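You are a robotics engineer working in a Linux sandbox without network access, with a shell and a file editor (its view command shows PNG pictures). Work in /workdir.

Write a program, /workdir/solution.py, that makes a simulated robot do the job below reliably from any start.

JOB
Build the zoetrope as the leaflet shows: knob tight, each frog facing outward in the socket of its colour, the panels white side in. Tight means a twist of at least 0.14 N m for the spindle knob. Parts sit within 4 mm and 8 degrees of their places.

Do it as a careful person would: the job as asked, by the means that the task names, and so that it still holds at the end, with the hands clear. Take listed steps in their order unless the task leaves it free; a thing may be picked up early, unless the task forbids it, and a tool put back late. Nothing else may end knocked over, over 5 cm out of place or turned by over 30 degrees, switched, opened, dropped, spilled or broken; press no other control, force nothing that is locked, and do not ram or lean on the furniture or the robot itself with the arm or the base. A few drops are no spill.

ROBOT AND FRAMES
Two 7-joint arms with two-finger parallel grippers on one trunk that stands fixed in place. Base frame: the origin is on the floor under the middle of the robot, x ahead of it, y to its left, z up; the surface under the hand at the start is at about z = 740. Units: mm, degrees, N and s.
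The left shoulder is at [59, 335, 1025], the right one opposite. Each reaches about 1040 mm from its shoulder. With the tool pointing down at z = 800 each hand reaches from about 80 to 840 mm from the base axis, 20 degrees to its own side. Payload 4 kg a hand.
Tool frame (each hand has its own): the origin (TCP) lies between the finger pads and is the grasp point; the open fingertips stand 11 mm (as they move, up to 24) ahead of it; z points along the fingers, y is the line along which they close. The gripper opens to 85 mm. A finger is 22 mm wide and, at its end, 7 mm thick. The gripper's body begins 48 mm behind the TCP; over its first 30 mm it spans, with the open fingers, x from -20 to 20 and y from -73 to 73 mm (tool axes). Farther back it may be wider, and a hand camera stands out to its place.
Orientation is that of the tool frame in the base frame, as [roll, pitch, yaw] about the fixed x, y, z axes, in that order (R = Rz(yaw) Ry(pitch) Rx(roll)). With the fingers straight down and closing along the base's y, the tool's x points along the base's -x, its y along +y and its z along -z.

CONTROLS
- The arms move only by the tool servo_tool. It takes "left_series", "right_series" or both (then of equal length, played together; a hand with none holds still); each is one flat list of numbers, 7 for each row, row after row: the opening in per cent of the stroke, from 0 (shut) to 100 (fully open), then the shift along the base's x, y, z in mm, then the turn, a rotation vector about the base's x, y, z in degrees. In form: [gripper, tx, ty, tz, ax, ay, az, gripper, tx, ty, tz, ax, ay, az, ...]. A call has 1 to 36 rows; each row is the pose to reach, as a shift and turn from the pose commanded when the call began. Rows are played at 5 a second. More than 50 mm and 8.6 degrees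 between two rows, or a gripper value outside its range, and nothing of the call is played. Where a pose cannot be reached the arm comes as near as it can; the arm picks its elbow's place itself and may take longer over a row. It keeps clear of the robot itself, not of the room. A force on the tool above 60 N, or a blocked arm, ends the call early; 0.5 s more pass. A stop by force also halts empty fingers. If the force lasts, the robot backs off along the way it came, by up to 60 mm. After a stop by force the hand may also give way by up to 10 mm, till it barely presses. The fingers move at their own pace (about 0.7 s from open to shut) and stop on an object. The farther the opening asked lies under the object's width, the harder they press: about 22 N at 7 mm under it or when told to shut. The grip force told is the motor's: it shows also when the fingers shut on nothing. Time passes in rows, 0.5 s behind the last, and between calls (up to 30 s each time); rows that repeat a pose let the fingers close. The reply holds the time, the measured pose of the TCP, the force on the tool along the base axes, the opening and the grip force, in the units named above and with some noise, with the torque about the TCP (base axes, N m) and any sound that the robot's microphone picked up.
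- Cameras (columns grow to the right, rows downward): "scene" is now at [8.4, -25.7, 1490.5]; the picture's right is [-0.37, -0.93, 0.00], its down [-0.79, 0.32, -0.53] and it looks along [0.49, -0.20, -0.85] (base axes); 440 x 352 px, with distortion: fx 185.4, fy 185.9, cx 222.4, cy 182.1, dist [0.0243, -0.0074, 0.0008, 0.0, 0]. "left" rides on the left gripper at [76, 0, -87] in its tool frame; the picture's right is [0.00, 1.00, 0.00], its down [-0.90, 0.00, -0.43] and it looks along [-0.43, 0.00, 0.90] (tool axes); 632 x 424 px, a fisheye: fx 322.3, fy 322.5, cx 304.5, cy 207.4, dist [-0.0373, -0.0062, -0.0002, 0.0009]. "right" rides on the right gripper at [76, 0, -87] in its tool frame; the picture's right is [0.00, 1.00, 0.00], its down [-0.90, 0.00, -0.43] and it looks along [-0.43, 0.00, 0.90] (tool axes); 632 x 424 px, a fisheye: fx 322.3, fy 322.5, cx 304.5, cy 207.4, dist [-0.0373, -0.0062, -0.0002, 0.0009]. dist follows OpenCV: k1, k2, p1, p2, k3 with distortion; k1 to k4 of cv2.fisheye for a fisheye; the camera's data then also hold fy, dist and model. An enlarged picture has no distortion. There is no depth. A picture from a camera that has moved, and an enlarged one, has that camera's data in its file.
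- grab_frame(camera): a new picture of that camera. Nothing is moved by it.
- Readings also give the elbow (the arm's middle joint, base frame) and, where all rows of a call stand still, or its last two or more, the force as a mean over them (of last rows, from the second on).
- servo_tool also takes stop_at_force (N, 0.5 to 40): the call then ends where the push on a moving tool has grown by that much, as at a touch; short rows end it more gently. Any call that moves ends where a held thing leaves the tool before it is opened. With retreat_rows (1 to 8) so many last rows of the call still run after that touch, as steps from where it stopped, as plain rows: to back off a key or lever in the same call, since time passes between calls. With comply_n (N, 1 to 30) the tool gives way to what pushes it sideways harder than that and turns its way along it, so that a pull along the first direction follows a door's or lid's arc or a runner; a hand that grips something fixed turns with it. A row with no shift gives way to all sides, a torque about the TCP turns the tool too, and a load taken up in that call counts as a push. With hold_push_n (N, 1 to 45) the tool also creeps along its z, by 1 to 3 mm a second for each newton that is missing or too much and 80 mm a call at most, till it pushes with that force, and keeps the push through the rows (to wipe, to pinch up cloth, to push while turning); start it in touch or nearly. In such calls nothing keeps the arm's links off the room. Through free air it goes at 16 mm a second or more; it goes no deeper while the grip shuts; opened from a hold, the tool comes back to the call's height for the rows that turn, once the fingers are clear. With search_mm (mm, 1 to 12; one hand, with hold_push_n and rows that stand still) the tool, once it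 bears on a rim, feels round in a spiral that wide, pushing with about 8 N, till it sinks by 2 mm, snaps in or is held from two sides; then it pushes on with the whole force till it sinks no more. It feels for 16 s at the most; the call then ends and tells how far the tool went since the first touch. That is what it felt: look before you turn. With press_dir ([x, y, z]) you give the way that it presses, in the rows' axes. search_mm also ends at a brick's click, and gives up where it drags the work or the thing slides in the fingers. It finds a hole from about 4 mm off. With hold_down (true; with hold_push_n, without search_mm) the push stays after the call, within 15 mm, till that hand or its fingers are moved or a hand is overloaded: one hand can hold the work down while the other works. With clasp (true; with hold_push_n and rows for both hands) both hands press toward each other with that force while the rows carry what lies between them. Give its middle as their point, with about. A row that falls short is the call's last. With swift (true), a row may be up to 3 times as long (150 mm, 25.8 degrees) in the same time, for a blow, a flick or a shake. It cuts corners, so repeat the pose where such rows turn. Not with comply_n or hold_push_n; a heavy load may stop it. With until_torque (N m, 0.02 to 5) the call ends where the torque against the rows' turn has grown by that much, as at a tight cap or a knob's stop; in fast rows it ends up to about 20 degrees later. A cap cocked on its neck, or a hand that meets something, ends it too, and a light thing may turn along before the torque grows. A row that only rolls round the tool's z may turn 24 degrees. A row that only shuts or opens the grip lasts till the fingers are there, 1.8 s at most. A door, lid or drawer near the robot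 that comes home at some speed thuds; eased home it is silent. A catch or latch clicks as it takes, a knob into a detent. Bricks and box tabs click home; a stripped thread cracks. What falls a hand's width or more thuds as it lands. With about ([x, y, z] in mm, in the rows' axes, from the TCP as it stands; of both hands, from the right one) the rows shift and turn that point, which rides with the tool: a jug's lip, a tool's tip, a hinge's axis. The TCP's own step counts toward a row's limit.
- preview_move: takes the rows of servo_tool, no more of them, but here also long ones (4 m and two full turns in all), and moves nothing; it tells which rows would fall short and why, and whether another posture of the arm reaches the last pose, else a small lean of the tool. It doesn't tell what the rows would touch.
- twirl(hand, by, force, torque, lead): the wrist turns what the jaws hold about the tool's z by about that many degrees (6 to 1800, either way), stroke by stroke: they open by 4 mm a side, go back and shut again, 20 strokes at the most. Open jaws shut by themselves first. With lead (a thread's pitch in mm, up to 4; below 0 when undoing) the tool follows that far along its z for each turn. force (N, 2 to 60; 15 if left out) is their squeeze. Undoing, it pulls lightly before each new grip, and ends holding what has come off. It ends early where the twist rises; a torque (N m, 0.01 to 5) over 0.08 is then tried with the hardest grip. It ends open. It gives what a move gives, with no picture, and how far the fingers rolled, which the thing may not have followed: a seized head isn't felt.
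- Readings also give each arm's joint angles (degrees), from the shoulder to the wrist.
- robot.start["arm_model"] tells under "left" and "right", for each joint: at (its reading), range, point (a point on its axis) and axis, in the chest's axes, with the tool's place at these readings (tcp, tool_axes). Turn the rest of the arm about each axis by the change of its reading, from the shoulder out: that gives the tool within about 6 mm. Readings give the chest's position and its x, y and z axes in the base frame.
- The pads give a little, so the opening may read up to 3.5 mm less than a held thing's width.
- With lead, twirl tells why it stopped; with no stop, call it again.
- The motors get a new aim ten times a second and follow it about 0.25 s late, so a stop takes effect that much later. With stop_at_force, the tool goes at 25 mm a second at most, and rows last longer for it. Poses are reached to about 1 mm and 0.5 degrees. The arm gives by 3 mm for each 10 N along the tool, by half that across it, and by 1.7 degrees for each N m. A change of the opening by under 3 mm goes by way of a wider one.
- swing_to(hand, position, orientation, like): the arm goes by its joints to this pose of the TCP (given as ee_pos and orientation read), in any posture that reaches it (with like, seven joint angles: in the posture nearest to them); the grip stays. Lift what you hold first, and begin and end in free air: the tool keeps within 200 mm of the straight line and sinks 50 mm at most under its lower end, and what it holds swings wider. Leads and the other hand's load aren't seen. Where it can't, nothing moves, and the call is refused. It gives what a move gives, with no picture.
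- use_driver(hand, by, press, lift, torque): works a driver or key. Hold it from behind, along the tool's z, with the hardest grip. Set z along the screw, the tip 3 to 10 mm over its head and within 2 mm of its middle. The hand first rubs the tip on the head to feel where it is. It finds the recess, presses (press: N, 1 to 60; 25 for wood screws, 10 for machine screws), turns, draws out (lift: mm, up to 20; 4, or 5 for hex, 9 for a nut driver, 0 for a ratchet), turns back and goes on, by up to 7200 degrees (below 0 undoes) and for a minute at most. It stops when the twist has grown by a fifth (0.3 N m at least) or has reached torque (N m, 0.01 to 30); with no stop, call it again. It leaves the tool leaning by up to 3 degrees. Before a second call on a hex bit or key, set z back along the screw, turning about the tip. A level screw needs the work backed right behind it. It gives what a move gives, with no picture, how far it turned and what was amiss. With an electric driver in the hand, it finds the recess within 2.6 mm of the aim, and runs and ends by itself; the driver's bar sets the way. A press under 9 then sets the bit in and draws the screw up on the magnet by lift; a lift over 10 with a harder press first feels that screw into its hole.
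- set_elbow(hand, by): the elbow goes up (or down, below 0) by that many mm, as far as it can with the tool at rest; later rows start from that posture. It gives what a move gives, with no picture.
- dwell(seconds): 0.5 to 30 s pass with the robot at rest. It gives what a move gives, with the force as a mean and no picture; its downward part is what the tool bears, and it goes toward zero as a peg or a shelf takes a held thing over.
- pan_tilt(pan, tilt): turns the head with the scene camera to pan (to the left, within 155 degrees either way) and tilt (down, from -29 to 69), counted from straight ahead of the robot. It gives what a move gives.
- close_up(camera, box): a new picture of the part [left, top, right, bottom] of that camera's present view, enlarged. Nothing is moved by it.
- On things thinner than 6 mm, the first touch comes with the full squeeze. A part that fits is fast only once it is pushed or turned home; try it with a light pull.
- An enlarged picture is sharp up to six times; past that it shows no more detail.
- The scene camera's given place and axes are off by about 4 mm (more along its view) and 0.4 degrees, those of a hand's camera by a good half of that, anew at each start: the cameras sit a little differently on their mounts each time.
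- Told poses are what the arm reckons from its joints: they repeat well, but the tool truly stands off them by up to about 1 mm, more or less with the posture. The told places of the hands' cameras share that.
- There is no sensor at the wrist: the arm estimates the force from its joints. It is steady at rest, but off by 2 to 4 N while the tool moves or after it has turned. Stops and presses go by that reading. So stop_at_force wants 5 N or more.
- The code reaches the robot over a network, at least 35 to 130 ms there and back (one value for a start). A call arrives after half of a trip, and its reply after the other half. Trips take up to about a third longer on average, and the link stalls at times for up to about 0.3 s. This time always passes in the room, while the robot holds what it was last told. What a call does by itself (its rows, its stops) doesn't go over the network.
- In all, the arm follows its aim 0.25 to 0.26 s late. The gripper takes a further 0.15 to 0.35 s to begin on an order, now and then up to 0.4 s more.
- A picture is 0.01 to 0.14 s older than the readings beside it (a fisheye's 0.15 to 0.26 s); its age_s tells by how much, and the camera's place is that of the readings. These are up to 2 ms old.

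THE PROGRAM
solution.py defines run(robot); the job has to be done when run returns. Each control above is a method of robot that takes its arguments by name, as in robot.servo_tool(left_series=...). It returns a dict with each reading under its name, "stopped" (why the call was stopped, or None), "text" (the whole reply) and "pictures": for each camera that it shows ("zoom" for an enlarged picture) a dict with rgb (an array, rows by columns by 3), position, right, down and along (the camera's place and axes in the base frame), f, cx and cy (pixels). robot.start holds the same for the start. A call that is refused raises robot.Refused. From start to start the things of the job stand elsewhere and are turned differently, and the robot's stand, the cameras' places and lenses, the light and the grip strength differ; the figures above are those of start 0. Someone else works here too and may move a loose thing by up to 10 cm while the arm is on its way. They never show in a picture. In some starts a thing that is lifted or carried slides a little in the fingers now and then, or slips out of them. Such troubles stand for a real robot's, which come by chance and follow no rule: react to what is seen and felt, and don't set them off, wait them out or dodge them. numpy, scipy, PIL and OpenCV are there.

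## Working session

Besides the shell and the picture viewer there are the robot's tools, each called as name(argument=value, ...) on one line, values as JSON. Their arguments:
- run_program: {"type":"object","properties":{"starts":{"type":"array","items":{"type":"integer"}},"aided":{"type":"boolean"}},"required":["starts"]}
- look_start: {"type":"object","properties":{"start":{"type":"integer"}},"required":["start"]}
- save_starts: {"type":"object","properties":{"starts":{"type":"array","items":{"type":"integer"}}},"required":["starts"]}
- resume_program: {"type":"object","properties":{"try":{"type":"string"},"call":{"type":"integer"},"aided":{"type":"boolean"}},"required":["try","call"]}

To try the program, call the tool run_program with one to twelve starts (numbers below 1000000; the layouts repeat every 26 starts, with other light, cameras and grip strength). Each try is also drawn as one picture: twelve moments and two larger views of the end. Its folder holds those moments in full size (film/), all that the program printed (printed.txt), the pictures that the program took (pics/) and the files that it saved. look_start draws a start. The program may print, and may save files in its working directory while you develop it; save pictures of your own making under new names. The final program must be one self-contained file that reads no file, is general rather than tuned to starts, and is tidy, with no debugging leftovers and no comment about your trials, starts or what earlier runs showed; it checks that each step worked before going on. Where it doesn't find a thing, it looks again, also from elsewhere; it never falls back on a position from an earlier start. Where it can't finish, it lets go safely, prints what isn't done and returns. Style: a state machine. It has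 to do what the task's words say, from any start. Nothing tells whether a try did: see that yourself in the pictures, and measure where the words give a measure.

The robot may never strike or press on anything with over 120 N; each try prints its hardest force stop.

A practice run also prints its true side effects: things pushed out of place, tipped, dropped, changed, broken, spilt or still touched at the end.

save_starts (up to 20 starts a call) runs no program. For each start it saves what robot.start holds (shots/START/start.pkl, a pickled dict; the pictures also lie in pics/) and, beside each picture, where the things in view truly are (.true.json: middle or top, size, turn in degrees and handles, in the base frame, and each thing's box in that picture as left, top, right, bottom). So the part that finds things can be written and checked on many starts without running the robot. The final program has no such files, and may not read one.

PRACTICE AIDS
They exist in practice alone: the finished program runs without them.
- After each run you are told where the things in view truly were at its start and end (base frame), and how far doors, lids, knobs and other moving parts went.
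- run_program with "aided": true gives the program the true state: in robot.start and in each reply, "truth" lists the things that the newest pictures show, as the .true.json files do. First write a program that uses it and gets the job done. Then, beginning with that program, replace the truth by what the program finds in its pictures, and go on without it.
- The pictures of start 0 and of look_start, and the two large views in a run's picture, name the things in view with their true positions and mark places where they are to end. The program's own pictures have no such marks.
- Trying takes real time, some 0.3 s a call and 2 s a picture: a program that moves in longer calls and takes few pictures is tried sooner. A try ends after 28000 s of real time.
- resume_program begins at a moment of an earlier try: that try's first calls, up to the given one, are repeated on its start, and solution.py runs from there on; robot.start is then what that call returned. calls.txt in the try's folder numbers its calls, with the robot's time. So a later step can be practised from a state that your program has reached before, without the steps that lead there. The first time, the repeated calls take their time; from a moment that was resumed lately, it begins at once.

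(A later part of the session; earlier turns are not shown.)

```bash
cd /workdir; sed -n 312,336p src/60*.py; cat src/50*.py
```

```text
        if near_platter:
            self.look_at_platter(self.arm)
        fit = scene.measure(views, part)
        if near_platter and part is not scene.knob:
            nearest = min(scene.stations(part), key=lambda station: norm(scene.seat(part, station).p - place))
            if scene.check_seat(views, part, nearest, fit):
                return State.CHOOSE
        if fit.merit < part.sure or norm(fit.pose(part.middle) - place) > 25:
            part.misses += (place,)
            pose, part.merit = best_fit([scene.weighed(part, fit), scene.spot(views[0], part)])
            part.pose = pose if part.merit > part.sure / 2 else None
            raise Setback(f"the {part.name} is not where it was")
        (part.pose, part.merit), part.misses = fit, ()
        if part is scene.platter and scene.is_home(part, None):
            part.fitted = True
            return State.CHOOSE
        return State.PLAN

    def plan(self):
        """Decides how to take the part."""
        part = self.part
        self.plans = self.planner.plans(part, self.aside)
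        if not self.plans:
            part.barred = ()
            return State.DRAG if isinstance(part, Panel) else State.MAKE_ROOM
# --------------------------------------------------------------------------
# Planning: which arm, which grasp, which way
# --------------------------------------------------------------------------

CRUISE = 850.0      # The hand and its load cross the table above this height.
TAKE_OFF = 780.0    # A load is lifted straight up to this height at least.
STANDOFF = 50.0     # A grasp is looked at once more from so far back.
PLAY = 9.0          # The fingers open by so much to let go.
STEEP = 133.0       # Near the table the fingers point down by this much at least, counted from straight up.


class Way(Enum):
    """What follows when a part has been taken."""

    DIRECT = auto()     # It goes to its seat.
    HANDED = auto()     # The other hand looks at it and, if need be, takes it over.
    ASIDE = auto()      # It is put down at a better place.


Plan = namedtuple("Plan", "cost arm grasp way station spin", defaults=(Way.DIRECT, None, 0.0))


def raised(tool, body, height):
    """A tool pose lifted until a body of balls in its frame is above this height."""
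    return tool.shifted(UP * max(0.0, height - (tool(body[:, :3])[:, 2] - body[:, 3]).min()))


def laden(opening, part, held):
    """The balls of a gripper and of the part that it holds at this pose in the tool frame."""
    return np.r_[gripper_body(round(opening)), np.c_[held(part.body[:, :3]), part.body[:, 3]]]


def lookouts(part, tool):
    """The two tool poses from which a part in the other hand is looked at before it is taken at this pose."""
    back = backed(tool, 2 * STANDOFF)
    return [back.shifted(back.R[:, 1] * side * max(50.0, part.size)) for side in (-0.7, 0.7)]


def tightness(gap, room):
    """The cost of a pose that leaves this gap to other things and this room to the arm's limits."""
    return np.inf if gap < 1.0 or room < 0 else max(0.0, 8 - gap) + max(0.0, 10 - room) / 3


def cheapest(plans, count=None):
    return sorted((plan for plan in plans if plan[0] < np.inf), key=lambda plan: plan[0])[:count]


def one_per_grasp(plans, count):
    return cheapest({id(plan.grasp): plan for plan in reversed(plans)}.values(), count)


class Planner:
    def __init__(self, rig, scene):
        self.rig, self.scene = rig, scene

    def route(self, arm, goal, part=None, held=None):
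        """Rows that take an arm up, across and down to a pose, clear of everything; None if there is no way.

        A load goes slowly, no higher than it must, and away from the table's edge.
        """
        other, start = self.rig.other(arm), arm.pose
        solids = np.r_[self.scene.solids(part), moved(other.pose, gripper_solids(other.width))]
        body = laden(arm.width, part, held) if part else gripper_body(round(max(arm.width, arm.opening)))
        pace, lowest, slope = (0.75 * PACE, TAKE_OFF, 0.5 * PACE) if part else (PACE, CRUISE, 0.0)
        first, last = raised(start, body, lowest), raised(goal, body, CRUISE)

        def least_height(row, pose):
            return next((height for height in np.arange(min(CRUISE, lowest + slope * row), CRUISE + 190, 20)
                         if clearance(solids, body, raised(pose, body, height), 15) > 14), None)

        def by_way_of(detour):
            across = [first] + arm.leg(first, last, pace / (1 + abs(detour) / 200), arm.joints[6])
            bulge = np.sin(np.pi * np.r_[0, eased(len(across) - 1)]) * detour * min(1.0, len(across) / 19)
            across = [pose.shifted(EX * by) for pose, by in zip(across, bulge)]
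            heights = list(itertools.takewhile(bool, itertools.starmap(least_height, enumerate(across))))
            if len(heights) < len(across):
                return None
            apart = np.maximum(0, abs(np.subtract.outer(range(len(across)), range(len(across)))) - 1)
            rows = [raised(pose, body, height) for pose, height in zip(across, (heights - slope * apart).max(1))]
            if arm.room(*rows, winding=False) < -1 or any(clearance(solids, body, pose, 15) < 12 for pose in rows):
                return None
            up, down = arm.leg(start, rows[0], PACE / 2), arm.leg(rows[-1], goal, PACE / 2)
            return up * int(start.gap(rows[0])[0] > 0) + rows[1:] + down * int(rows[-1].gap(goal)[0] > 0.01)

        def risk(rows):
            places = [(pose @ held)(part.middle) for pose in rows]
            return sum((place[2] - TABLE) * (1 + max(0.0, 170 - self.scene.from_edge(place)) / 20) for place in places)

        ways = filter(None, map(by_way_of, (0, 65, 130, -130) if part else (0, -130, 130)))
        return min(ways, key=risk, default=None) if part else next(ways, None)

    def viewpoints(self, arm, thing, point, distance, face):
        """Pairs of tool poses, best first, that show a point of a thing from two sides, and a face with this normal.

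        A panel is looked at from both its sides if it stands; else, or if that was in vain, face on.
        """
        solids, screens, found = self.scene.solids(), self.scene.solids(thing), []
        face = thing.pose.R[:, 0] if isinstance(thing, Panel) else face
        on_edge = isinstance(thing, Panel) and thing.stands and len(thing.misses) % 2 == 0
        for yaw, (pitch, aside), farther in itertools.product(
                arm.pose.yaw + np.arange(0, 360, 30), ((0, 0), (0, 14), (-15, 0), (-30, 10), (25, 14)), (0, 50)):
            axes = fingers_down(yaw, pitch)
            look = axes @ turn(-EY * aside) @ UP
            middle = Pose(axes, point - axes @ LENS - (distance + farther) * look)
            pair = [middle.shifted(side * (level(heading(face)) if on_edge else axes[:, 1])) for side in (-42, 42)]
            room = arm.room(*pair)
            if room > 0:
                gap = min(clearance(solids, gripper_body(STROKE), pose) for pose in pair)
                sight = np.concatenate([np.linspace(point, pose(LENS), 28)[3:] for pose in pair])
                hidden = max(0.0, 22 - distances(screens, sight).min()) ** 2 / (24 if thing else 160)
                glancing = 24 * max(0.0, 0.6 - abs(face @ look)) * (not on_edge)
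                cost = arm.pose.gap(middle)[1] / 40 + (aside + 2 * abs(pitch) + farther / 2) / 10 + hidden + glancing
                found.append((tightness(gap - 16, room) + cost, sorted(pair, key=lambda pose: arm.pose.gap(pose)[0])))
        return [pair for _, pair in cheapest(found, 12)]

    def picks(self, part, grasps, count=12, more_solids=()):
        """The best ways to take a part where it is."""
        others, hollows = self.scene.solids(part), self.scene.hollows()
        solids = np.array([*others, *more_solids])
        covered = clearance(others, part.body, part.pose.shifted(UP * 20), 1) < 0
        steep = [(grasp.cost + (180 - tool.tilt) / 15 + 10 * covered + 5 * part.fumbled(grasp), grasp, tool)
                 for grasp in grasps for tool in [part.pose @ grasp.tool] if tool.tilt > STEEP]
        found = []
        for cost, grasp, tool in cheapest(steep):
            if len(found) >= count and cost > found[-1].cost - 4:
                break
            gap = clearance(solids, gripper_body(grasp.opening), tool, 8)
            if gap > 1 and clearance(hollows, gripper_body(grasp.opening), backed(tool, STANDOFF), 8) > 1:
                gap = min([gap, clearance(solids, gripper_body(grasp.width), tool, 8)] + [
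                    clearance(solids, gripper_body(grasp.opening), backed(tool, by), 8) for by in (20, STANDOFF)])
                sight = np.linspace(part.place, backed(tool, STANDOFF)(LENS), 30)[5:]
                cost += max(0.0, 12 - distances(others, sight).min()) / 2
                lifted = raised(tool, laden(grasp.width, part, grasp.tool.inv()), CRUISE + 25)
                stops = tool, backed(tool, STANDOFF), lifted
                found = cheapest(found + [Plan(cost + 2 * arm.parked + tightness(gap, arm.room(*stops)), arm, grasp)
                                          for arm in self.rig.arms.values() if arm not in part.barred], count)
        return found

    def spare_picks(self, part, count=12, more_solids=()):
        return self.picks(part, part.spare_grasps(), count, [*moved(part.pose, part.solids[1:]), *more_solids])

    def way_out(self, arm, part, held):
        """The poses by which a part is lifted; if it or the fingers are under something, they are drawn out first."""
        solids, hollows = self.scene.solids(part), self.scene.hollows()
        start, body, found = arm.pose, laden(arm.width, part, held), []
        if clearance(hollows, body, start) > 8:
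            return [start.shifted(UP * 20)]

        def gaps(shift):
            return np.minimum((distances(solids, start(body[:, :3]) + shift) - body[:, 3]).min(1), 4)

        for bearing in range(0, 360, 20):
            steps = np.arange(0, 150, 7)[:, None] * level(bearing)
            count = sum(clearance(hollows, body, start.shifted(step)) < 16 for step in steps[:-1])
            for rise in (20,) if part.stands else (20, 12, 4):
                squeeze = max((gaps(0) - gaps(step + UP * rise)).max() for step in steps[:count + 1])
                found.append((count + 3 * squeeze - rise / 10, UP * rise, steps[count]))
        _, lift, step = cheapest(found)[0]
        return [start.shifted(lift), start.shifted(lift + step)]

    def seatings(self, part, picks, spin, daring):
        """The ways on from these picks into a seat, if the platter is first spun by this angle.

        daring is how much of the margins of reach and clearance may be used up.
        """
        scene, found = self.scene, []
        axis = Pose(p=scene.foot.pose.p)
        spun = axis @ Pose(turn(UP * spin)) @ axis.inv()
        built = [thing for thing in scene.parts if thing.fitted]
        solids = np.concatenate([scene.solids(part, *built)] + [moved(spun @ it.pose, it.solids) for it in built])
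        for pick, station in itertools.product(picks, scene.stations(part)):
            seat = spun @ self.seat_for(pick.arm, part, station, pick.grasp.tool)
            tool, load = seat @ pick.grasp.tool, laden(pick.grasp.width, part, pick.grasp.tool.inv())
            above = raised(tool, load, CRUISE + (50 if isinstance(part, Panel) else 25))
            room = pick.arm.room(tool, above.shifted(part.sidestep * seat.R[:, 0]))
            if room + daring > 0:
                gap = clearance(solids, gripper_body(pick.grasp.width + PLAY), tool, 8)
                found.append(pick._replace(cost=pick.cost + tightness(gap + daring, room + daring),
                                           station=station, spin=spin))
        return cheapest(found)

    def seat_for(self, arm, part, station, tool):
        """A part's seat; for a round part, turned so that the arm's last joint is far from its limits."""
        seat = self.scene.seat(part, station)
        if station is None:
            wrist = arm.posture(seat @ tool)[0][6]
            seat = seat @ Pose(turn(UP * arm.sign * (wrist - np.clip(wrist, -90, 90))))
        return seat

    def after_spin(self, part, picks, daring):
        """The ways into a seat after the least spin that brings many seats into reach."""
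        def rank(plans):
            spin = plans[0].spin
            return plans[0].cost - 2 * len({plan.station for plan in plans}) + abs(spin) / 60 + (spin > 0)

        spins = [] if self.scene.stations(part) == [None] else np.arange(-180, 180, 22.5)
        options = [self.seatings(part, picks, spin, daring) for spin in spins if spin]
        return [plan._replace(cost=plan.cost + 8) for plan in min(filter(None, options), key=rank, default=[])]

    def ways_in(self, part, picks, daring):
        """The ways into a seat, with a spin only if one is needed."""
        plans = self.seatings(part, picks, 0.0, daring)
        if not picks or (plans and plans[0].cost < picks[0].cost + 14):
            return plans
        return cheapest(plans + self.after_spin(part, picks, daring))

    def plans(self, part, aside):
        """The ways, best first, to take a part and build it in, or only to put it aside."""
        def then(way, cost, picks):
            return [pick._replace(cost=pick.cost + cost, way=way) for pick in picks]

        picks = self.picks(part, part.grasps(), 36)
        if picks and isinstance(part, Panel) and not part.stands:
            return then(Way.HANDED, 30, picks)
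        direct = [] if aside else self.ways_in(part, picks, -0.5)
        if direct or (picks and not isinstance(part, Panel)):
            return direct or then(Way.ASIDE, 30, picks)
        return (then(Way.ASIDE if aside else Way.HANDED, 30, self.spare_picks(part))
                or then(Way.ASIDE, 40, self.picks(part, part.rough_grasps())))

    def drags(self, panel):
        """Ways, the shortest first, to draw a panel along the table to where it can be taken: a touch and that pose."""
        solids, start = self.scene.solids(panel), panel.pose
        on_table = panel.lowest(start) < TABLE + BOARD + 15 and abs(start.R[2, 0]) > 0.3
        touches = self.picks(panel, panel.touches(), 40) if on_table else []

        def gaps(pose):
            return np.minimum(distances(solids, pose(panel.body[:, :3])).min(1), 9)

        def can_be_taken(pose):
            panel.pose = pose
            picks, panel.pose = self.spare_picks(panel, 1), start
            return picks and picks[0].cost < 16

        def keeps_clear(touch, course):
            tools, body = [pose @ touch.grasp.tool for pose in course], gripper_body(touch.grasp.opening)
            return touch.arm.room(*tools) > 0 and all(clearance(solids, body, tool, 8) > 1 for tool in tools)

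        least = gaps(start) - 1
        for length, spin, bearing in itertools.product(range(30, 211, 30), (0, 40, -40), range(0, 360, 15)):
            course = [Pose(turn(UP * spin * t), start(panel.middle) + level(bearing) * length * t)
                      @ Pose(start.R) @ Pose(p=-panel.middle) for t in np.linspace(1, 0, length // 15 + 3)]
            if touches and self.scene.from_edge(course[0](panel.middle)) > 70 and all(
                    (gaps(pose) > least).all() for pose in course):
                touch = next((touch for touch in touches if keeps_clear(touch, course)), None)
                if touch and can_be_taken(course[0]):
                    yield touch, course[0]

    def hindrance(self, part):
        """The built-in part, if any, that most keeps the fingers from a frog in the drum or from the knob under it."""
        def cost_without(frog):
            pose, frog.pose = frog.pose, None
            plans, frog.pose = self.plans(part, True), pose
            return plans[0].cost if plans else np.inf, norm(frog.place - part.place)

        scene = self.scene
        if not scene.near_platter(part):
            return None
        if part.place[2] < scene.platter.pose.p[2]:
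            return scene.platter if part is scene.knob else None
        near = [frog for frog in scene.frogs if frog.fitted and norm(frog.place - part.place) < 85]
        return min(near, key=cost_without, default=None)

    def hub_turns(self, arm, spin):
        """Tool poses at which an arm can take the platter's hub and spin it, best first."""
        platter, found = self.scene.platter, []
        solids = self.scene.solids(platter, self.scene.knob)
        for yaw in np.arange(0, 360, 11.25):
            tool = platter.pose @ Pose(turn(UP * yaw)) @ Platter.HUB_GRASP.tool
            wrist = arm.posture(tool)[0][6]
            room = min(arm.room(tool, tool.shifted(UP * 100)), (168 - abs(wrist - arm.sign * spin)) / 2)
            gap = clearance(solids, gripper_body(Platter.HUB_GRASP.opening), tool, 8)
            found.append((tightness(gap, room) + abs(wrist - arm.joints[6]) / 90, tool))
        return [tool for _, tool in cheapest(found, 6)]

    def takeovers(self, giver, part, held):
        """The ways to take a part out of the hand that holds it, such that it can then be built in.

        A panel whose top is not free is taken by its foot, to be handed back.
        """
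        fingers, taker = moved(held.inv(), gripper_solids(giver.width + PLAY)), self.rig.other(giver)

        def gap(grasp):
            body, before = gripper_body(grasp.opening), lookouts(part, grasp.tool) + [backed(grasp.tool, STANDOFF)]
            return min(clearance(fingers, body, grasp.tool) + 1, *(clearance(fingers, body, at) - 15 for at in before))

        def free(grasps, way):
            return cheapest([Plan(grasp.cost + tightness(gap(grasp), 10), taker, grasp, way) for grasp in grasps], 40)

        picks = free(part.grasps(), Way.ASIDE if part is self.scene.knob else Way.DIRECT)
        if not picks and isinstance(part, Panel):
            return free(part.from_other_end(part.grasps()), Way.HANDED)
        return one_per_grasp(self.ways_in(part, picks, -0.5) or picks, 10)

    def within_reach(self, part, takeovers):
        """Those takeovers, best first, that the other hand can go on to from where it has looked at the part."""
        solids, found = self.scene.solids(part), []
        for plan in takeovers:
            arm, tool, body = plan.arm, part.pose @ plan.grasp.tool, gripper_body(plan.grasp.opening)
            if angle_between(tool.R[:, 2], arm.pose.R[:, 2]) < 70:
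                gap = min(clearance(solids, body, backed(tool, by)) for by in (0, STANDOFF))
                cost = plan.cost + tightness(gap - 10, arm.room(tool)) + arm.pose.gap(tool)[1] / 30
                found.append(plan._replace(cost=cost))
        return cheapest(found)

    def meetings(self, giver, part, held):
        """Poses of a part, best first, at which the other hand can take it over, each with that hand's grasp."""
        taker, solids = self.rig.other(giver), self.scene.solids(part)
        takeovers, found = self.takeovers(giver, part, held), []
        if not takeovers:
            return []
        for rise, slant, roll, place in itertools.product((45, 20, 0, 65), (0, 25, -25), range(0, 360, 20),
                                                          block((400, 470, 540), (0, 100, -100), (900, 980))):
            pose = Pose(turn(UP * taker.sign * (90 + slant)) @ turn(EY * (90 - rise)) @ turn(UP * roll), place)
            pose = Panel.upended(pose) if takeovers[0].way is Way.HANDED else pose
            give = pose @ held.inv()
            if give.R[2, 2] < 0.1 and give.R[1, 2] * taker.sign > 0.3:
                room = giver.room(give, backed(give, 2 * STANDOFF))
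                over_drum = norm((place - self.scene.foot.pose.p)[:2]) < 190
                risk = 3 * over_drum + place[2] / 60 + max(0.0, 200 - self.scene.from_edge(place)) / 20
                for plan in takeovers if room > 3 else ():
                    take = pose @ plan.grasp.tool
                    both = min(room, taker.room(take, backed(take, 2 * STANDOFF)))
                    found.append((plan.cost + risk + tightness(8, both / 2 - 2) + abs(slant) / 25
                                  + giver.pose.gap(give)[1] / 90, pose, plan.grasp))

        def is_clear(pose, grasp):
            stops = [backed(pose @ tool, by) for tool in (held.inv(), grasp.tool) for by in (0, 2 * STANDOFF)]
            return all(clearance(solids, gripper_body(STROKE), tool) > margin
                       for tools, margin in ((stops, 25), (lookouts(part, pose @ grasp.tool), 10)) for tool in tools)

        clear = ((pose, grasp) for _, pose, grasp in cheapest(found, 500) if is_clear(pose, grasp))
        return list(itertools.islice(clear, 30))

    def blocking(self):
        """The parts that must be found or moved before the platter can go onto the spindle."""
        scene = self.scene
        if scene.platter.fitted or not scene.platter.pose:
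            return []
        if norm((scene.platter.place - scene.foot.pose.p)[:2]) < Platter.RADIUS + 50:
            return [scene.platter]
        return [part for part in scene.small_loose_parts() if not part.pose or self.in_the_way(part)]

    def in_the_way(self, part):
        """Whether a loose part would be under the platter, or too near it to be taken, once that is on."""
        drum = moved(self.scene.foot.pose, post(Platter.RADIUS + 4, 0, Foot.COLLAR + Platter.RIM))
        gap = clearance(drum, part.body, part.pose, 60)
        if gap > 50 or gap < 3:
            return gap < 3
        if part.pose.tilt > 20:
            return not self.spare_picks(part, 1, drum)
        return not self.picks(part, part.grasps(), 1, drum)

    def free_spots(self, arm, part, held):
        """Poses, best first, at which a held part can be put down: upright if the grasp allows it, else turned anew."""
        if held.tilt > STEEP:
            if isinstance(part, Panel):
                return [part.rack_pose @ station for station in STATIONS[::4]]
            axes = turn(UP * part.pose.yaw)
        else:
            axes = turn(UP * 90) @ (arm.pose.R if arm.pose.tilt > STEEP else fingers_down(arm.pose.yaw)) @ held.R
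        options = (self.spots_for(arm, part, held, Pose(turn(UP * by) @ axes)) for by in (0, 90, -90, 180))
        return next(filter(None, options), [])

    def spots_for(self, arm, part, held, turned):
        """The free spots for a part that is turned like this, if possible near by and in reach of both arms."""
        scene, found = self.scene, []
        solids = scene.solids(part)
        for spot in scene.work_area():
            under = {scene.ground(at, part) for at in spot + arc(0.6 * part.size, 0, 8)[:, 0]}
            if len(under) == 1 and norm(spot - scene.foot.pose.p) > Platter.RADIUS + 30 + min(part.size, 90):
                pose = turned.shifted(np.r_[(spot - turned(part.middle))[:2], max(under) - part.lowest(turned)])
                tool = pose @ held.inv()
                stops = tool, tool.shifted(UP * 130)
                load, higher = laden(arm.width + 20, part, held), solids[solids[:, 11] > max(under)]
                gap = min(clearance(solids, load, tool.shifted(UP * 30)) - 18, clearance(higher, load, tool),
                          clearance(higher, part.body, pose) - 12)
                other = min(6.0, tightness(8, self.rig.other(arm).room(*stops, winding=False)))
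                far = norm(spot - part.place) + max(0.0, 200 - scene.from_edge(spot)) ** 2 / 12
                found.append((tightness(gap, arm.room(*stops)) + other + far / 60, pose))
        return [pose for _, pose in cheapest(found, 6)]
```

```bash
cd /workdir; cat src/30*.py
```

```text
# --------------------------------------------------------------------------
# The things on the table, each in its own frame: origin under its middle, z up
# --------------------------------------------------------------------------

TABLE, BOARD = 740.0, 11.0
STATIONS = [Pose.upright((0, 0, 0), 45 * k) for k in range(8)]

Grasp = namedtuple("Grasp", "tool opening width cost leeway probe")


def pinch(point, yaw, pitch, depth, opening, width, cost=0.0, leeway=4.5, probe=0.0):
    """A grasp whose fingertips reach past a point by this depth and shut to this width, within the leeway.

    Before they shut, the fingers feel on by probe for what the part lies on.
    """
    axes = fingers_down(yaw, pitch)
    tool = Pose(axes, np.add(point, axes[:, 2] * (depth - tip_ahead(width))))
    return Grasp(tool, opening, width, cost, leeway, probe)


def carried(pose, grasp):
    """A grasp that is given in the frame of a pose."""
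    return grasp._replace(tool=pose @ grasp.tool)


def flanks(radius, low, high, bearing, count):
    """The two sides of an upright cylinder seen from this bearing."""
    return np.concatenate([segment(level(bearing + side) * radius + UP * low,
                                   level(bearing + side) * radius + UP * high, count) for side in (90, -90)])


class Thing:
    """Something with a pose (None while unknown), edges to fit and solids to keep clear of."""

    name = ""
    pose = None
    lines = solids = None

    def edges(self, pose, view):
        return self.lines


class Board(Thing):
    name = "platter's board"
    lines = rectangle(153, 139, BOARD, 16, 16)
    solids = solid((-153, 153), (-139, 139), (-20, BOARD))


class Rack(Thing):
    """The board with the panels' row of slots along its x and eight small holders beside them."""

    name = "rack"
    SLOTS = [Pose(p=(38 * (k - 3.5), 0, BOARD)) for k in range(8)]
    HOLDERS = [Pose(p=(x, y, BOARD)) for x in (-111, -37, 37, 111) for y in (-100, -175)]
    lines = np.concatenate([placed(Pose(p=-87.5 * EY), Board.lines)]
                           + [placed(holder, rectangle(8, 8, 12, 2, 2)) for holder in HOLDERS]
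                           + [segment(slot((0, y, 55)), slot((0, y, 100)), 3) for slot in SLOTS for y in (-38, 38)])
    solids = np.concatenate([moved(Pose(p=-87.5 * EY), Board.solids)]
                            + [solid((-8, 8), (-8, 8), (0, 12), frame=holder) for holder in HOLDERS]
                            + [solid((-6, 6), (-42, 42), (0, 14), frame=slot) for slot in SLOTS])


class Leaflet(Thing):
    """A tent card; the origin is the middle of its front edge."""

    name = "leaflet"
    PAPER = (1.01, 1.0, 0.96)
    FACE = Pose(turn(-60 * EY)) @ Pose(p=151 * EX)
    CLOUD = FACE(block(np.linspace(-155, 155, 9), np.linspace(-215, 215, 13), [0]))
    lines = placed(FACE, rectangle(151, 210.5, 0, 14, 18))
    solids = np.concatenate([solid((-151, 151), (-211, 211), (-40, 0), frame=FACE),
                             solid((140, 305), (-211, 211), (0, 262))])
    HOLLOW = solid((-151, 151), (-211, 211), (-131, 0), frame=FACE)


class Foot(Thing):
    name = "foot"
    RADIUS, COLLAR, SPINDLE = 87.0, 32.0, 82.0
    COLLAR_CLOUD = np.concatenate([arc(26, 20, 16)[:, 0], arc(26, COLLAR, 16)[:, 0]])
    lines = np.concatenate([arc(RADIUS, 15, 36, 0, 220), arc(RADIUS, 3, 14, 180, 100), arc(22.7, COLLAR, 16)])
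    solids = np.concatenate([post(RADIUS, 0, 15), post(65, 0, 22), post(23, 0, COLLAR), post(4, 0, SPINDLE)])

    def edges(self, pose, view):
        bearing = heading(pose.inv()(view.pose.p))
        return np.concatenate([arc(self.RADIUS, 15, 40, bearing + 180, 220), arc(22.7, self.COLLAR, 30, bearing, 240),
                               flanks(3.95, self.COLLAR, 72, bearing, 10), arc(2.0, self.SPINDLE, 10)])


class Part(Thing):
    """A thing that is built in.

    clouds are its convex pieces and body is a set of balls that fills it. All
    of it lies within size of its middle, and it is held at its handle. It goes
    into its seat along its z, by travel from where it enters; before that it is
    held off along its x by sidestep, so that the seat can be seen. A fit with at
    least the merit sure counts as having found it. misses are the places where
    it was looked for in vain, falls those where it left the hand, fumbles the
    grasps that failed, and barred the arms that found no way to it.
    """

    clouds = body = middle = handle = station = None
    size, travel, sidestep, sure = 0.0, 0.0, 0.0, 0.0
    merit, setbacks = 0.0, 0
    misses = falls = fumbles = barred = ()
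    fitted = False

    @property
    def place(self):
        return self.pose(self.middle)

    @property
    def stands(self):
        return self.pose.tilt < 10

    def grasps(self):
        """The grasps, in its own frame, with which it can be built in."""
        raise NotImplementedError

    def spare_grasps(self):
        """Grasps on the first of its solids, which leave room for the other hand to take it over."""
        return []

    def rough_grasps(self):
        """Grasps that will do for moving it to a free place, however it lies now."""
        return []

    def grasps_from_above(self):
        """Grasps across the middle of a small part; best where the pads touch it at places that face each other."""
        points, found = self.pose(self.body[:, :3] + self.body[:, 3:] * globe(80)[:, None]).reshape(-1, 3), []
        for yaw, pitch, roll in itertools.product(range(0, 360, 15), (0, -15, 15, -30, 30), (0, -12, 12)):
            frame = Pose(fingers_down(yaw, pitch) @ turn(EX * roll), self.place)
            seen = frame.inv()(points)
            for shift, depth in itertools.product((0, -7, 7), (10, 6, 3, 0)):
                along, across, _ = seen[(abs(seen[:, 0] - shift) < 11) & (seen[:, 2] < depth)].T
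                low, high = across.min(), across.max()
                left, right, width = along[across < low + 1], along[across > high - 1], round(high - low)
                skew = max(0.0, left.min() - right.max(), right.min() - left.max())
                tool = self.pose.inv() @ frame @ Pose(p=(shift, (low + high) / 2, depth - tip_ahead(min(width, 50))))
                cost = (width + 2 * skew + abs(shift) + abs(low + high)) / 3 + abs(roll) / 6 - depth
                found += [Grasp(tool, width + play, width, cost + 10 - play / 2, max(10, width - 20), 0.0)
                          for play in (12, 6) if width < 50]
        return found

    def fumbled(self, grasp):
        """How often a grasp like this one has failed."""
        return sum(np.less(grasp.tool.gap(failed.tool), (3, 20)).all() for failed in self.fumbles)

    def lowest(self, pose):
        return min(pose(cloud)[:, 2].min() for cloud in self.clouds)


class Platter(Part):
    name = "platter"
    RADIUS, FLOOR, RIM, HUB = 120.0, 6.0, 22.0, 40.0
    SOCKETS = [station @ Pose(p=(66, 0, 6)) for station in STATIONS]
    SLOTS = [station @ Pose.upright((106, 0, 6), 180) for station in STATIONS]
    SOCKET = block((-12, 12), (-12, 12), (0, 12))
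    SOCKET_LINES = np.concatenate([rectangle(10.85, 10.85, 11, 6, 6), rectangle(5.75, 5.75, 11, 3, 3)])
    SLOT_LINES = rectangle(5.3, 41.3, 16, 2, 12)
    HOLLOW = post(RADIUS, -Foot.COLLAR, -14)
    HUB_GRASP = pinch(UP * HUB, 0, 0, 10, 42, 31.8)
    middle = handle = UP * 20
    size, travel, sure = 120.0, 50.0, 0.45

    def __init__(self):
        self.lines = np.concatenate([placed(socket, self.SOCKET_LINES) for socket in self.SOCKETS]
                                    + [placed(slot, self.SLOT_LINES) for slot in self.SLOTS])
        self.solids = np.concatenate([post(self.RADIUS, 0, self.FLOOR), post(16, 0, self.HUB)]
                                     + [solid((-11, 11), (-11, 11), (0, 11), frame=socket) for socket in self.SOCKETS]
                                     + [solid((-5.3, 5.3), (-42, 42), (0, 16), frame=slot) for slot in self.SLOTS])
        self.clouds = [np.concatenate([arc(self.RADIUS, z, 40)[:, 0] for z in (0, self.RIM)])]
        centres = np.concatenate([arc(radius, 11, radius // 3)[:, 0] for radius in (108, 80, 50, 25)])
        self.body = np.c_[centres, np.full(len(centres), 11.0)]

    def grasps(self):
        return [pinch(UP * self.HUB, yaw, 0, 28, 58, 31.8) for yaw in np.arange(22.5, 360, 45)]


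class Knob(Part):
    """A knurled nut with a closed cap on top and a neck below."""

    name, tints = "knob", ("brass", "yellow")
    middle = handle = UP * 16.5
    size, travel, sure = 25.0, 9.0, 0.6
    LEAD, HEIGHT = 1.25, 26.0
    TWIST_GRASP = pinch(middle, 0, 0, 6, 37, 27.8)
    PROFILE = ((13.6, 9.6), (13.7, 22.0), (13.5, 23.0), (8.25, HEIGHT))
    UPPER_RINGS, LOWER_RINGS = [(8.25, HEIGHT), (12.5, 23.75)], [(7.6, 0.4), (4.3, 0), (3.4, 1.5)]
    clouds = [np.concatenate([arc(radius, z, 60)[:, 0] for radius, z in PROFILE]),
              np.concatenate([arc(7.9, z, 40)[:, 0] for z in (0.4, 10)])]
    solids = np.concatenate([post(7.7, 0, 10), post(13.7, 9.5, 26)])
    body = np.array([(0, 0, 16.5, 14), (0, 0, 7, 7.5)])

    def outline(self, pose, view):
        return silhouette(self.clouds, pose, view, 2.0)

    def edges(self, pose, view):
        above = unit(pose.inv()(view.pose.p))[2]
        rings = self.UPPER_RINGS if above > 0.3 else self.LOWER_RINGS if above < -0.3 else []
        return np.concatenate([self.outline(pose, view)] + [arc(*ring, 20) for ring in rings])

    def grasps(self):
        return [pinch(self.middle, yaw, 0, depth, opening, 27.8, (45 - opening) / 4 + 11 - depth)
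                for yaw in range(0, 360, 20) for depth, opening in ((11, 45), (11, 37), (6, 45), (6, 37), (2, 37))]

    def spare_grasps(self):
        return [pinch(UP * z, yaw, pitch, depth, 29, 15.4) for yaw in range(0, 360, 15)
                for pitch, z, depth in ((180, 0, 7.5), (90, -3.5, 7), (-90, -3.5, 7))]

    def rough_grasps(self):
        """Best square across its knurl and steep enough to stand it up; out of a slanting grasp it may jump."""
        across = [(Pose(turn(UP * yaw), self.middle), 27.8) for yaw in range(0, 360, 15)]
        lengthwise = [(Pose(turn(EX * side), UP * self.HEIGHT / 2), self.HEIGHT) for side in (-90, 90)]
        square = [carried(frame, pinch(np.zeros(3), 0, pitch, depth, width + play, width, 15 - depth - play / 3))
                  for frame, width in across + lengthwise
                  for pitch, depth, play in itertools.product(range(0, 360, 15), (10, 6, 3), (14, 7))]
        return ([grasp._replace(cost=grasp.cost + 8 * (grasp.tool.tilt < 145)) for grasp in square]
                + [grasp._replace(cost=grasp.cost + 28) for grasp in self.grasps_from_above()])


class Frog(Part):
    """A frog on a square stem, looking along its x. Each colour shows another moment of the hop."""

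    PITCHES = (0, 14, 12, 6, 0, -6, -12, -10)
    STEMS = (27.1, 35.7, 47.9, 58.6, 63.5, 57.2, 46.0, 33.9)
    LEGS = (6.75, 8.1, 10.25, 10.5, 10.2, 10.25, 10.1, 8.0)
    TRUNK = np.array([15.3, 12.35, 9.45])
    size, travel, sure = 50.0, 11.0, 0.7

    def __init__(self, station):
        self.station, self.colour = station, COLOURS[station]
        self.name = f"{self.colour} frog"
        self.tints = ("yellow", "brass") if self.colour == "yellow" else (self.colour,)
        stem, leg = self.STEMS[station], self.LEGS[station]
        self.middle = self.handle = np.array([0.9, 0, stem])
        self.trunk = trunk = Pose(turn(-EY * self.PITCHES[station]), self.middle)
        self.hips = trunk((-9, 0, -leg))
        self.skin = [trunk(lump(0, self.TRUNK, 900, 3.2)), block((-4, 4), (-4, 4), (0, stem))]
        self.eyes = []
        self.solids = [solid((-4, 4), (-4, 4), (0, stem)), solid((-15.3, 15.3), (-12.4, 12.4), (-10, 9.5), 8, trunk)]
        beads = [(x, y, 0, 9.5) for x in (-6, 6) for y in (-3.2, 3.2)]
        for side in (-1, 1):
            self.skin += [trunk(lump((10.5, 9 * side, -7.9), (3.8, 2.85, 4.5), 120)),
                          trunk(lump((-9, 10.5 * side, -leg), (9, 4.2, leg), 300))]
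            self.eyes += [trunk(lump((8, 7 * side, 10.7), 4.7, 200))]
            self.solids += [solid((-17, -1), 10.5 * side + np.array([-4, 4]), (1 - 2 * leg, 0), 4, trunk),
                            moved(trunk @ Pose(p=(8, 7 * side, 0)), post(4.7, 0, 15.2))]
            beads += [(-9 + x, 10.5 * side, z * (leg - 4) - leg, 4.2) for x, z in ((-5, 0), (4, 0), (0, -1), (0, 0))]
            beads += [(10.5, 9 * side, -8.5, 3.6)]
        beads = np.array(beads + [(8, -7, 10.7, 4.7), (8, 7, 10.7, 4.7)])
        self.body = np.r_[balls((0, 0), (0, 0), (0, stem - 5), 4.5), np.c_[trunk(beads[:, :3]), beads[:, 3]]]
        self.clouds, self.solids = self.skin + self.eyes, np.concatenate(self.solids)
        self.bare = min(cloud[:, 2].min() for cloud in self.skin[2:])

    def behind_trunk(self, points, eye):
        sight = points + np.arange(0, 32, 2.0)[:, None, None] * unit(eye - points)
        return np.linalg.norm(self.trunk.inv()(sight) / self.TRUNK, 3.2, -1).min(0) < 1.02

    def skin_edges(self, pose, view, lookalikes=()):
        """The outline of the skin, except in front of things of the same colour."""
        return silhouette(self.skin, pose, view, 1.6, self.eyes + [pose.inv()(cloud) for cloud in lookalikes])

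    def edges(self, pose, view, lookalikes=()):
        rims = silhouette(self.eyes, pose, view, 1.6)
        rims = rims[~self.behind_trunk(rims[:, 0], pose.inv()(view.pose.p))]
        return np.r_[self.skin_edges(pose, view, lookalikes), rims]

    def grasps(self):
        """From the sides it is held by its hips, which must be well within the pads."""
        holds = [(self.hips + ahead * EX, yaw, 27.5, 13, 1.5 * (ahead - 6)) for yaw in (0, 180) for ahead in (6, 9)]
        holds += [(self.middle, yaw, 33, 22, 7) for yaw in (90, 270)]
        return [pinch(point, yaw, pitch, depth - less, width + play, width, cost + more + less ** 2 / 24 + 4 - play / 4)
                for point, yaw, width, depth, cost in holds
                for pitch, more in ((0, 0), (15, 2), (30, 6), (-15, 7), (-30, 14))
                for play, less in itertools.product((16, 10), (0, 7, 11))]

    def spare_grasps(self):
        highest = self.bare - 14
        found = []
        for yaw, pitch, depth in itertools.product(range(0, 360, 15), range(-180, 180, 15), (7, 4.5, 2.5, 1)):
            if abs(pitch) >= 60:
                cost = abs(wrap(yaw, 90)) / 10 + abs(abs(pitch) - 90) / 30 + (7 - depth) / 2
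                found += [pinch(UP * z, yaw, pitch, depth, 22, 8, cost + (highest - z) / 8)
                          for z in np.arange(highest, -5, -4.0)[:4]]
        return found

    def rough_grasps(self):
        return self.grasps_from_above()


class Panel(Part):
    """A panel whose white side, with a black band at its foot, looks along its x."""

    HALF, HEIGHT, BAND, DARK = 38.0, 100.0, 17.0, 0.55
    middle, handle = UP * 50, UP * 92
    size, travel, sidestep, sure = 72.0, 16.0, -20.0, 0.5
    CORNERS = np.array([(0, -HALF, 0), (0, HALF, 0), (0, HALF, HEIGHT), (0, -HALF, HEIGHT)])
    lines = placed(Pose(turn(90 * EY), middle), rectangle(HEIGHT / 2, HALF, 0, 8, 8))
    WHITE = placed(Pose(turn(90 * EY), UP * 58), rectangle(41, 37, 2, 16, 16))
    clouds = [block((-2, 2), (-HALF, HALF), (0, HEIGHT))]
    solids = solid((-2, 2), (-HALF, HALF), (0, HEIGHT))
    body = balls((0, 0), (-HALF, HALF), (0, HEIGHT), 5.0)

    def __init__(self, number):
        self.name = f"panel {number + 1}"
        self.rack_pose = None

    def sunk(self, pose):
        """Up to what height a slot may hide it."""
        return self.travel if pose.tilt < 15 and pose.p[2] < TABLE + Foot.COLLAR + Platter.RIM else -np.inf

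    def profile(self, eye):
        """The corners that show, in their order, from a point in its plane; none from any other point."""
        if abs(unit(eye - self.middle)[0]) > 0.1:
            return []
        corners = self.CORNERS[np.argsort(np.cross(unit(self.CORNERS - eye), self.middle - eye)[:, 0])]
        return corners[((eye - corners) * (corners - self.middle) > 0).any(1)]

    def edges(self, pose, view):
        """Seen edge on, its corners count much. Seen from the front, the white outshines its thin black frame."""
        eye = pose.inv()(view.pose.p)
        facing, outline = unit(eye - self.middle)[0], silhouette(self.clouds, pose, view, 3.0)
        white = self.WHITE[self.WHITE[:, 0, 2] > (0 if facing > 0.55 else self.BAND + 1 if facing > 0.1 else np.inf)]
        edges = np.concatenate([white, outline[(outline[:, 0, 2] < self.BAND) | (facing < 0.55)]]
                               + [segment(corner - EX, corner + EX, 16) for corner in self.profile(eye)])
        return edges[edges[:, 0, 2] > self.sunk(pose)]

    def grasps(self):
        return [pinch(self.handle, yaw, pitch, 13, 20, 4, pitch / 4, 2) for yaw in (90, 270) for pitch in (0, 12, 24)]

    @staticmethod
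    def upended(pose):
        return pose.swung(180 * EX, Panel.middle)

    def from_other_end(self, grasps):
        return [carried(self.upended(Pose()), grasp) for grasp in grasps]

    def spare_grasps(self):
        choices = itertools.product((50, 65, 80, 93), (0, 180), range(-135, 136, 15), (0, 5, 9.5))
        across = [pinch(UP * z, yaw, pitch, 8 - probe, STROKE, 2 * self.HALF, (z - 50) / 8 + probe / 2, probe=probe)
                  for z, yaw, pitch, probe in choices]
        pinches = [pinch(level(yaw) * side * self.HALF + UP * z, yaw, side * pitch, 20, 22, 4, 0, 2)
                   for yaw in (90, 270) for side in (-1, 1) for z, pitch in ((65, 90), (100, 45))]
        found = [grasp for grasp in across + pinches if grasp.tool.inv()(self.CORNERS)[:, 2].min() > -35]
        return found + self.from_other_end(found)

    def touches(self):
        """Poses of the half-open fingers with both their tips on one of its faces."""
        faces = [Pose(turn(45 * x * EY), (x, y, z)) for x, y, z in block((-2, 2), (0, -14, 14), (50, 26, 74))]
        return [carried(face, pinch(np.zeros(3), yaw, pitch, 0, 28, 28, norm(face.p - self.middle) / 8))
                for face in faces for yaw in range(0, 360, 30) for pitch in (0, -20, 20, -35, 35)]


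def finger_boxes(opening):
    """The fingers in the tool frame, as spans along x, y and z and the size of balls to fill them."""
    tip, inner = tip_ahead(opening), opening / 2
    return [(xs, sorted(side * np.array(ys)), zs, radius) for side in (-1, 1) for xs, ys, zs, radius in (
        ((-11, 11), (inner, inner + 6.5), (tip - 37.5, tip), 3.25),
        ((-8, 8), (inner + 4, inner + 13.5), (tip - 45, tip - 7), 4.75),
        ((-19, 19), (inner + 2, inner + 32), (-75, tip - 41), 9))]


def jaw_boxes(opening):
    """The fingers and the gripper's body."""
    return finger_boxes(opening) + [
        ((-20, 20), (-46, 46), (-100, -48), 13), ((-20, 20), (-73, 73), (-100, -68), 13),
        ((-55, -30), (-17, 17), (-122, -80), 12), ((-38, 38), (-38, 38), (-175, -97), 25)]


def gripper_boxes(opening):
    """The fingers, the gripper's body, the camera and the wrist."""
    return jaw_boxes(opening) + [((63, 97), (-17, 17), (-117, -83), 12), ((30, 80), (-45, 45), (-175, -128), 20),
                                 ((-48, 48), (-48, 48), (-370, -150), 48)]


@functools.lru_cache(None)
def gripper_body(opening):
    return np.concatenate([balls(*box) for box in gripper_boxes(opening)])


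def gripper_solids(opening):
    return np.concatenate([solid(*box[:3]) for box in gripper_boxes(opening)])


def pad_points(width):
    """Points on the grey sides of the fingers' pads that face the hand camera, in the tool frame."""
    across = width / 2 + np.arange(2, 6)
    return block([11], np.r_[across, -across], tip_ahead(width) - np.arange(10, 34, 2))


def finger_edges(side, width):
    """The edges of one finger's pad, in the tool frame, as the hand camera sees them."""
    tip, inner = tip_ahead(width), width / 2
    lines = [((11, 6.5, -6), (11, 6.5, -37.4), 10), ((9.7, 0.8, -1.65), (9.7, 5.7, -1.65), 8),
             ((4, 0, 0), (-4, 0, 0), 6), ((-11, 0, -7), (-11, 0, -24), 10),
             ((11, 2.3, -37.45), (11, 5.7, -37.45), 3)]
    return np.concatenate([segment(*((np.add(end, (0, inner, tip)) * (1, side, 1)) for end in (a, b)), count)
                           for a, b, count in lines])
```

```bash
cd /workdir; cat src/20*.py; cat /tmp/g.py; cat tools/exp.sh tools/final.sh
```

```text
# --------------------------------------------------------------------------
# The robot: arms, grippers and cameras
# --------------------------------------------------------------------------

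SIDES = ("left", "right")
STROKE = 85.0
PACE = 36.0
LENS = np.array([76.0, 0.0, -87.0])


class Setback(Exception):
    """A step did not work; the state machine looks again and repeats it."""


class NoWay(Setback):
    """An arm cannot get to where it is wanted; it has not moved."""


def fingers_down(yaw, pitch=0.0):
    """Tool axes with the camera side at this heading; pitch lowers the camera side."""
    return turn(UP * yaw) @ np.diag([1.0, -1.0, -1.0]) @ turn(-EY * pitch)


def backed(tool, distance):
    """A tool pose drawn back along the fingers."""
    return tool.shifted(-distance * tool.R[:, 2])


def tip_ahead(width):
    """How far the fingertips stand ahead of the TCP at this opening."""
    return np.sqrt(57.15 ** 2 - (width / 2 - 5) ** 2) - 32.4


def eased(count):
    """Fractions of a move for so many rows, gentle at both ends."""
    t = np.arange(1, count + 1) / count
    return t if count < 4 else t - 0.35 * np.sin(2 * np.pi * t) / (2 * np.pi)


class Camera:
    """One of the three cameras, with the corrections found for its mount and its colour cast."""

    WIDEST = np.array([1.5, 1.0])

    def __init__(self, rig, name):
        self.rig, self.name = rig, name
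        self.error, self.cast = Pose(), np.ones(3)
        self.lens = View(rig.robot.start["pictures"][name]) if name in rig.robot.start["pictures"] else self.frame()

    def frame(self):
        self.lens = View(self.rig.robot.grab_frame(camera=self.name)["pictures"][self.name], self.error, self.cast)
        return self.lens

    def balance(self, view, points, colour=(1.0, 1.0, 1.0)):
        """Finds the colour cast from how one of its views shows points of a known colour."""
        pixels = view.project(points)
        seen = view.sample(pixels[view.shows(pixels)])
        seen = seen[(seen.max(1) < 245) & (seen.min(1) > 25)]
        if len(seen) > 20:
            self.cast = np.clip(self.cast * np.median(seen / seen[:, 1:2], 0) / colour, (0.9, 1, 0.7), (1.35, 1, 1.1))

    def zoom(self, points):
        """A close-up that shows these points, blind where the gripper is."""
        arm, lens = self.rig.arms.get(self.name), self.lens
        if arm:
            lens.told = arm.pose @ arm.mount
        lens.pose = lens.told @ self.error
        ahead = lens.pose.inv()(points)
        flat = np.clip(ahead[:, :2] / np.maximum(ahead[:, 2:], 1.0), -self.WIDEST, self.WIDEST)
        corners = np.sort(lens.project(lens.pose(block(*zip(flat.min(0), flat.max(0)), [1]))), 0)
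        box = np.r_[np.clip(corners[1] - 2, 0, lens.size - 20), np.clip(corners[2] + 2, 20, lens.size)]
        box[2:] = np.maximum(box[2:], box[:2] + 20)
        reply = self.rig.robot.close_up(camera=self.name, box=[int(round(b)) for b in box])
        view = View(reply["pictures"]["zoom"], self.error, self.cast)
        return view.without(arm.clouds) if arm else view


class Arm:
    """One arm: its readings, its reach and its moves."""

    def __init__(self, rig, side):
        self.rig, self.side = rig, side
        self.sign = 1.0 if side == "left" else -1.0
        model = rig.robot.start["arm_model"][side]
        joints = np.array(model["point"])
        self.shoulder = np.r_[joints[0, :2], joints[1, 2]] + rig.reading["chest position"]
        self.upper, self.fore = norm(joints[3] - joints[1]), norm(joints[5] - joints[3])
        self.hand = norm(model["tcp"] - joints[5])
        self.park = Pose(fingers_down(45 * self.sign), (270, 550 * self.sign, 1110))
        self.opening = min(STROKE, self.width)
        self.camera = Camera(rig, side)
        self.mount = self.pose.inv() @ self.camera.lens.told

    def _read(self, name):
        return np.array(self.rig.reading[f"{self.side}_{name}"], float)

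    @property
    def pose(self):
        axes = Rotation.from_euler("xyz", self._read("orientation"), degrees=True).as_matrix()
        return Pose(axes, self._read("ee_pos"))

    @property
    def width(self):
        return float(self._read("grip_width"))

    @property
    def joints(self):
        return self._read("joint angles")

    @property
    def clouds(self):
        """The convex pieces of the gripper, without its camera."""
        return [self.pose(block(*(np.linspace(*span, 5) for span in box[:3]))) for box in jaw_boxes(self.width)]

    def steady_torque(self, count):
        """The torque about the vertical, as the mean of so many readings."""
        return np.mean([self.rig.call("dwell", seconds=0.5)[f"{self.side}_torque"][2] for _ in range(count)])

    # Kinematics, with the elbow straight up and the links' small sideways offsets left out.

    def posture(self, pose):
        """The joint angles for a pose, and how much farther the arm could stretch."""
        wrist = pose.p - self.hand * pose.R[:, 2] - self.shoulder
        upper, fore = self.upper, self.fore
        bend = np.arccos(np.clip((wrist @ wrist - upper ** 2 - fore ** 2) / (2 * upper * fore), -1, 1))
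        lean = angle_between(UP, wrist) - heading([upper + fore * np.cos(bend), fore * np.sin(bend)])
        hand = (turn(UP * heading(wrist)) @ turn(EY * (lean + np.degrees(bend)))).T @ pose.R
        joints = [-self.sign * heading(wrist), lean, 0.0, np.degrees(bend), self.sign * heading(hand[:, 2]),
                  angle_between(UP, hand[:, 2]), -self.sign * heading(hand[2])]
        return np.array(joints), upper + fore - norm(wrist)

    def room(self, *poses, winding=True):
        """How far, in about degrees, the arm stays from its limits at these poses; below 0 they are out of reach."""
        rooms = []
        for pose in poses:
            q, stretch = self.posture(pose)
            rooms += [120 - abs(q[1]), 142 - q[3], (150 - abs(q[4])) / 2, 113 - q[5], q[5] - 12, (stretch - 4) / 2]
            if winding:
                rooms.append((168 - abs(q[6])) / 2)
        return min(rooms)

    def leg(self, start, end, pace=PACE, wrist=None):
        """The rows of a straight move. Given the last joint's angle, it turns the way that keeps it in range."""
        lean = angle_between(start.R[:, 2], end.R[:, 2]) * unit(np.cross(start.R[:, 2], end.R[:, 2]))
        roll = turn_vector((turn(lean) @ start.R).T @ end.R)[2]

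        def at(t):
            return Pose(turn(lean * t) @ start.R @ turn(UP * roll * t), start.p + t * (end.p - start.p))

        if wrist is not None:
            for t in np.linspace(0, 1, 9):
                wrist += wrap(self.posture(at(t))[0][6] - wrist)
            if abs(wrist) > 180:
                roll -= 360 * np.sign(wrist) * self.sign
        count = int(np.ceil(max(norm(end.p - start.p) / pace, np.hypot(norm(lean), roll) / 6.2, 1)))
        return [at(t) for t in eased(count)]

    # Moves.

    def _series(self, rows, origin):
        series, last = [], np.zeros(3)
        for pose in rows:
            short = turn_vector(pose.R @ origin.R.T)
            last = min(short, short - 360 * unit(short), key=lambda vector: norm(vector - last))
            series += [100 * self.opening / STROKE, *(pose.p - origin.p), *last]
        return {f"{self.side}_series": [float(value) for value in series]}

    def way_home(self):
        """Rows that lead up, over everything on the table, to the parking place."""
        x, y, z = self.pose.p
        high = Pose(self.pose.R, (min(x, 430.0), y, max(z, 1080.0)))
        return self.leg(self.pose, high) + self.leg(high, self.park, wrist=self.joints[6])

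    def can_follow(self, rows, onward):
        """Asks the robot whether it can go through these rows from where it is, and on through some more poses."""
        some = [rows[int(k)] for k in np.linspace(0, len(rows) - 1, min(len(rows), 24))] + onward
        try:
            reply = self.rig.robot.preview_move(**self._series(some, self.pose))
        except self.rig.robot.Refused:
            return False
        return "fall short" not in reply["text"]

    def play(self, rows, origin=None, **options):
        """One servo call through these rows; origin is the pose taken as commanded now."""
        return self.rig.call("servo_tool", **self._series(rows, origin or self.pose), **options)

    def follow(self, rows, again=True):
        """Goes through free air and comes to rest at the last row."""
        origin, waiting = self.pose, rows + rows[-1:]
        while waiting:
            batch = list(itertools.takewhile(lambda pose: origin.gap(pose)[1] < 165, waiting[:36]))
            stopped = self.play(batch, origin)["stopped"]
            if stopped:
                raise Setback(f"the {self.side} arm {stopped}")
            origin, waiting = batch[-1], waiting[len(batch):]
        distance, angle = self.pose.gap(origin)
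        if distance > 2.5 or angle > 1.5:
            if not again or norm(self._read("contact_force")) > 10:
                raise Setback(f"the {self.side} arm fell short by {distance:.0f} mm and {angle:.0f} degrees")
            self.follow(self.leg(self.pose, origin), again=False)

    def move(self, target, pace=PACE):
        self.follow(self.leg(self.pose, target, pace))

    def feel(self, target, force, step=2.0):
        """Goes straight toward a pose until it touches something; tells whether it did."""
        return bool(self.play(self.leg(self.pose, target, step)[:36], stop_at_force=force)["stopped"])

    def grip(self, opening):
        self.opening = min(opening, STROKE)
        self.play([self.pose] * 4)

    def swing(self, target):
        """Goes by the joints to a pose, and into the posture that the kinematics above describe."""
        self.rig.call("swing_to", hand=self.side, position=target.p.tolist(), like=self.posture(target)[0].tolist(),
                      orientation=Rotation.from_matrix(target.R).as_euler("xyz", degrees=True).tolist())

    @property
    def drift(self):
        """How far the shoulder or the wrist has slipped toward its mirrored posture."""
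        return 180.0 if self.joints[5] < 0 else abs(self.joints[0] - self.posture(self.pose)[0][0])

    @property
    def parked(self):
        return self.pose.gap(self.park)[0] < 10


class Rig:
    """The robot with its latest readings."""

    def __init__(self, robot):
        self.robot = robot
        self.reading = dict(robot.start)
        self.arms = {}
        for side in SIDES:
            self.arms[side] = Arm(self, side)
        self.head = Camera(self, "scene")

    def call(self, control, **arguments):
        reply = getattr(self.robot, control)(**arguments)
        self.reading.update(reply)
        return reply

    def other(self, arm):
        return self.arms["left" if arm.side == "right" else "right"]
from replay import *
import lib,io
lib._LOG=io.StringIO()
R=Rep(35,150);b,st=R.at(1);sc=b.scene
sc.rack.pose=Pose.upright((384,299,740),0.8);sc.fill_rack()
f=sc.frogs[0];f.fitted=False;f.pose=Pose.upright((211,312,740),-15-90)
a=b.rig.arms['left'];S=sc.solids(f)
print(len(b.planner.plans(f,False)))
for name,G in(('g',f.grasps()),('r',f.rough_grasps())):
    L=[]
    for g in G:
        t=f.pose@g.tool
        gap=min(clearance(S,gripper_body(g.opening),backed(t,by),8) for by in(0,20,50))
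        lifted=raised(t,laden(g.width,f,g.tool.inv()),CRUISE+25)
        rooms=[a.room(x) for x in(t,backed(t,50),lifted)]
        L.append((min(gap-1,min(rooms)),gap,rooms,t.yaw,t.tilt,g.width,g.opening,a.posture(t)[0],a.posture(lifted)[0]))
    L.sort(key=lambda x:-x[0])
    for l in L[:6]: print(name,np.array([l[0],l[1],*l[2],*l[3:7]]),l[7].round(),l[8].round())
for p in b.planner.plans(f,False)[:16:3]:
    g=p.grasp;t=f.pose@g.tool;print('%.1f'%p.cost,p.arm.side,p.way,np.array([t.yaw,t.tilt,g.width,g.opening,clearance(S,gripper_body(g.opening),t,8),p.arm.room(t)]),p.arm.posture(t)[0].round())
for dx in(-3,-1,1,3):
  for yaw in(-112,-105,-98):
    f.pose=Pose.upright((211+dx,312,740),yaw);P=b.planner.plans(f,False);print(dx,yaw,len(P),P and (P[0].arm.side,P[0].way,round(P[0].cost)))
#!/bin/bash
# builds solution.py from src + tracing + the experiment on stdin
cd /workdir; (for f in src/*.py; do cat $f; echo; echo; done; cat tools/debug.py; cat) > solution.py; python3 -m py_compile solution.py
#!/bin/bash
cd /workdir; python3 - <<'P'
import glob
open('solution.py','w').write('\n\n\n'.join(open(f).read().strip('\n') for f in sorted(glob.glob('src/*.py')))+'\n')
P
python3 -m py_compile solution.py; wc -l solution.py
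```

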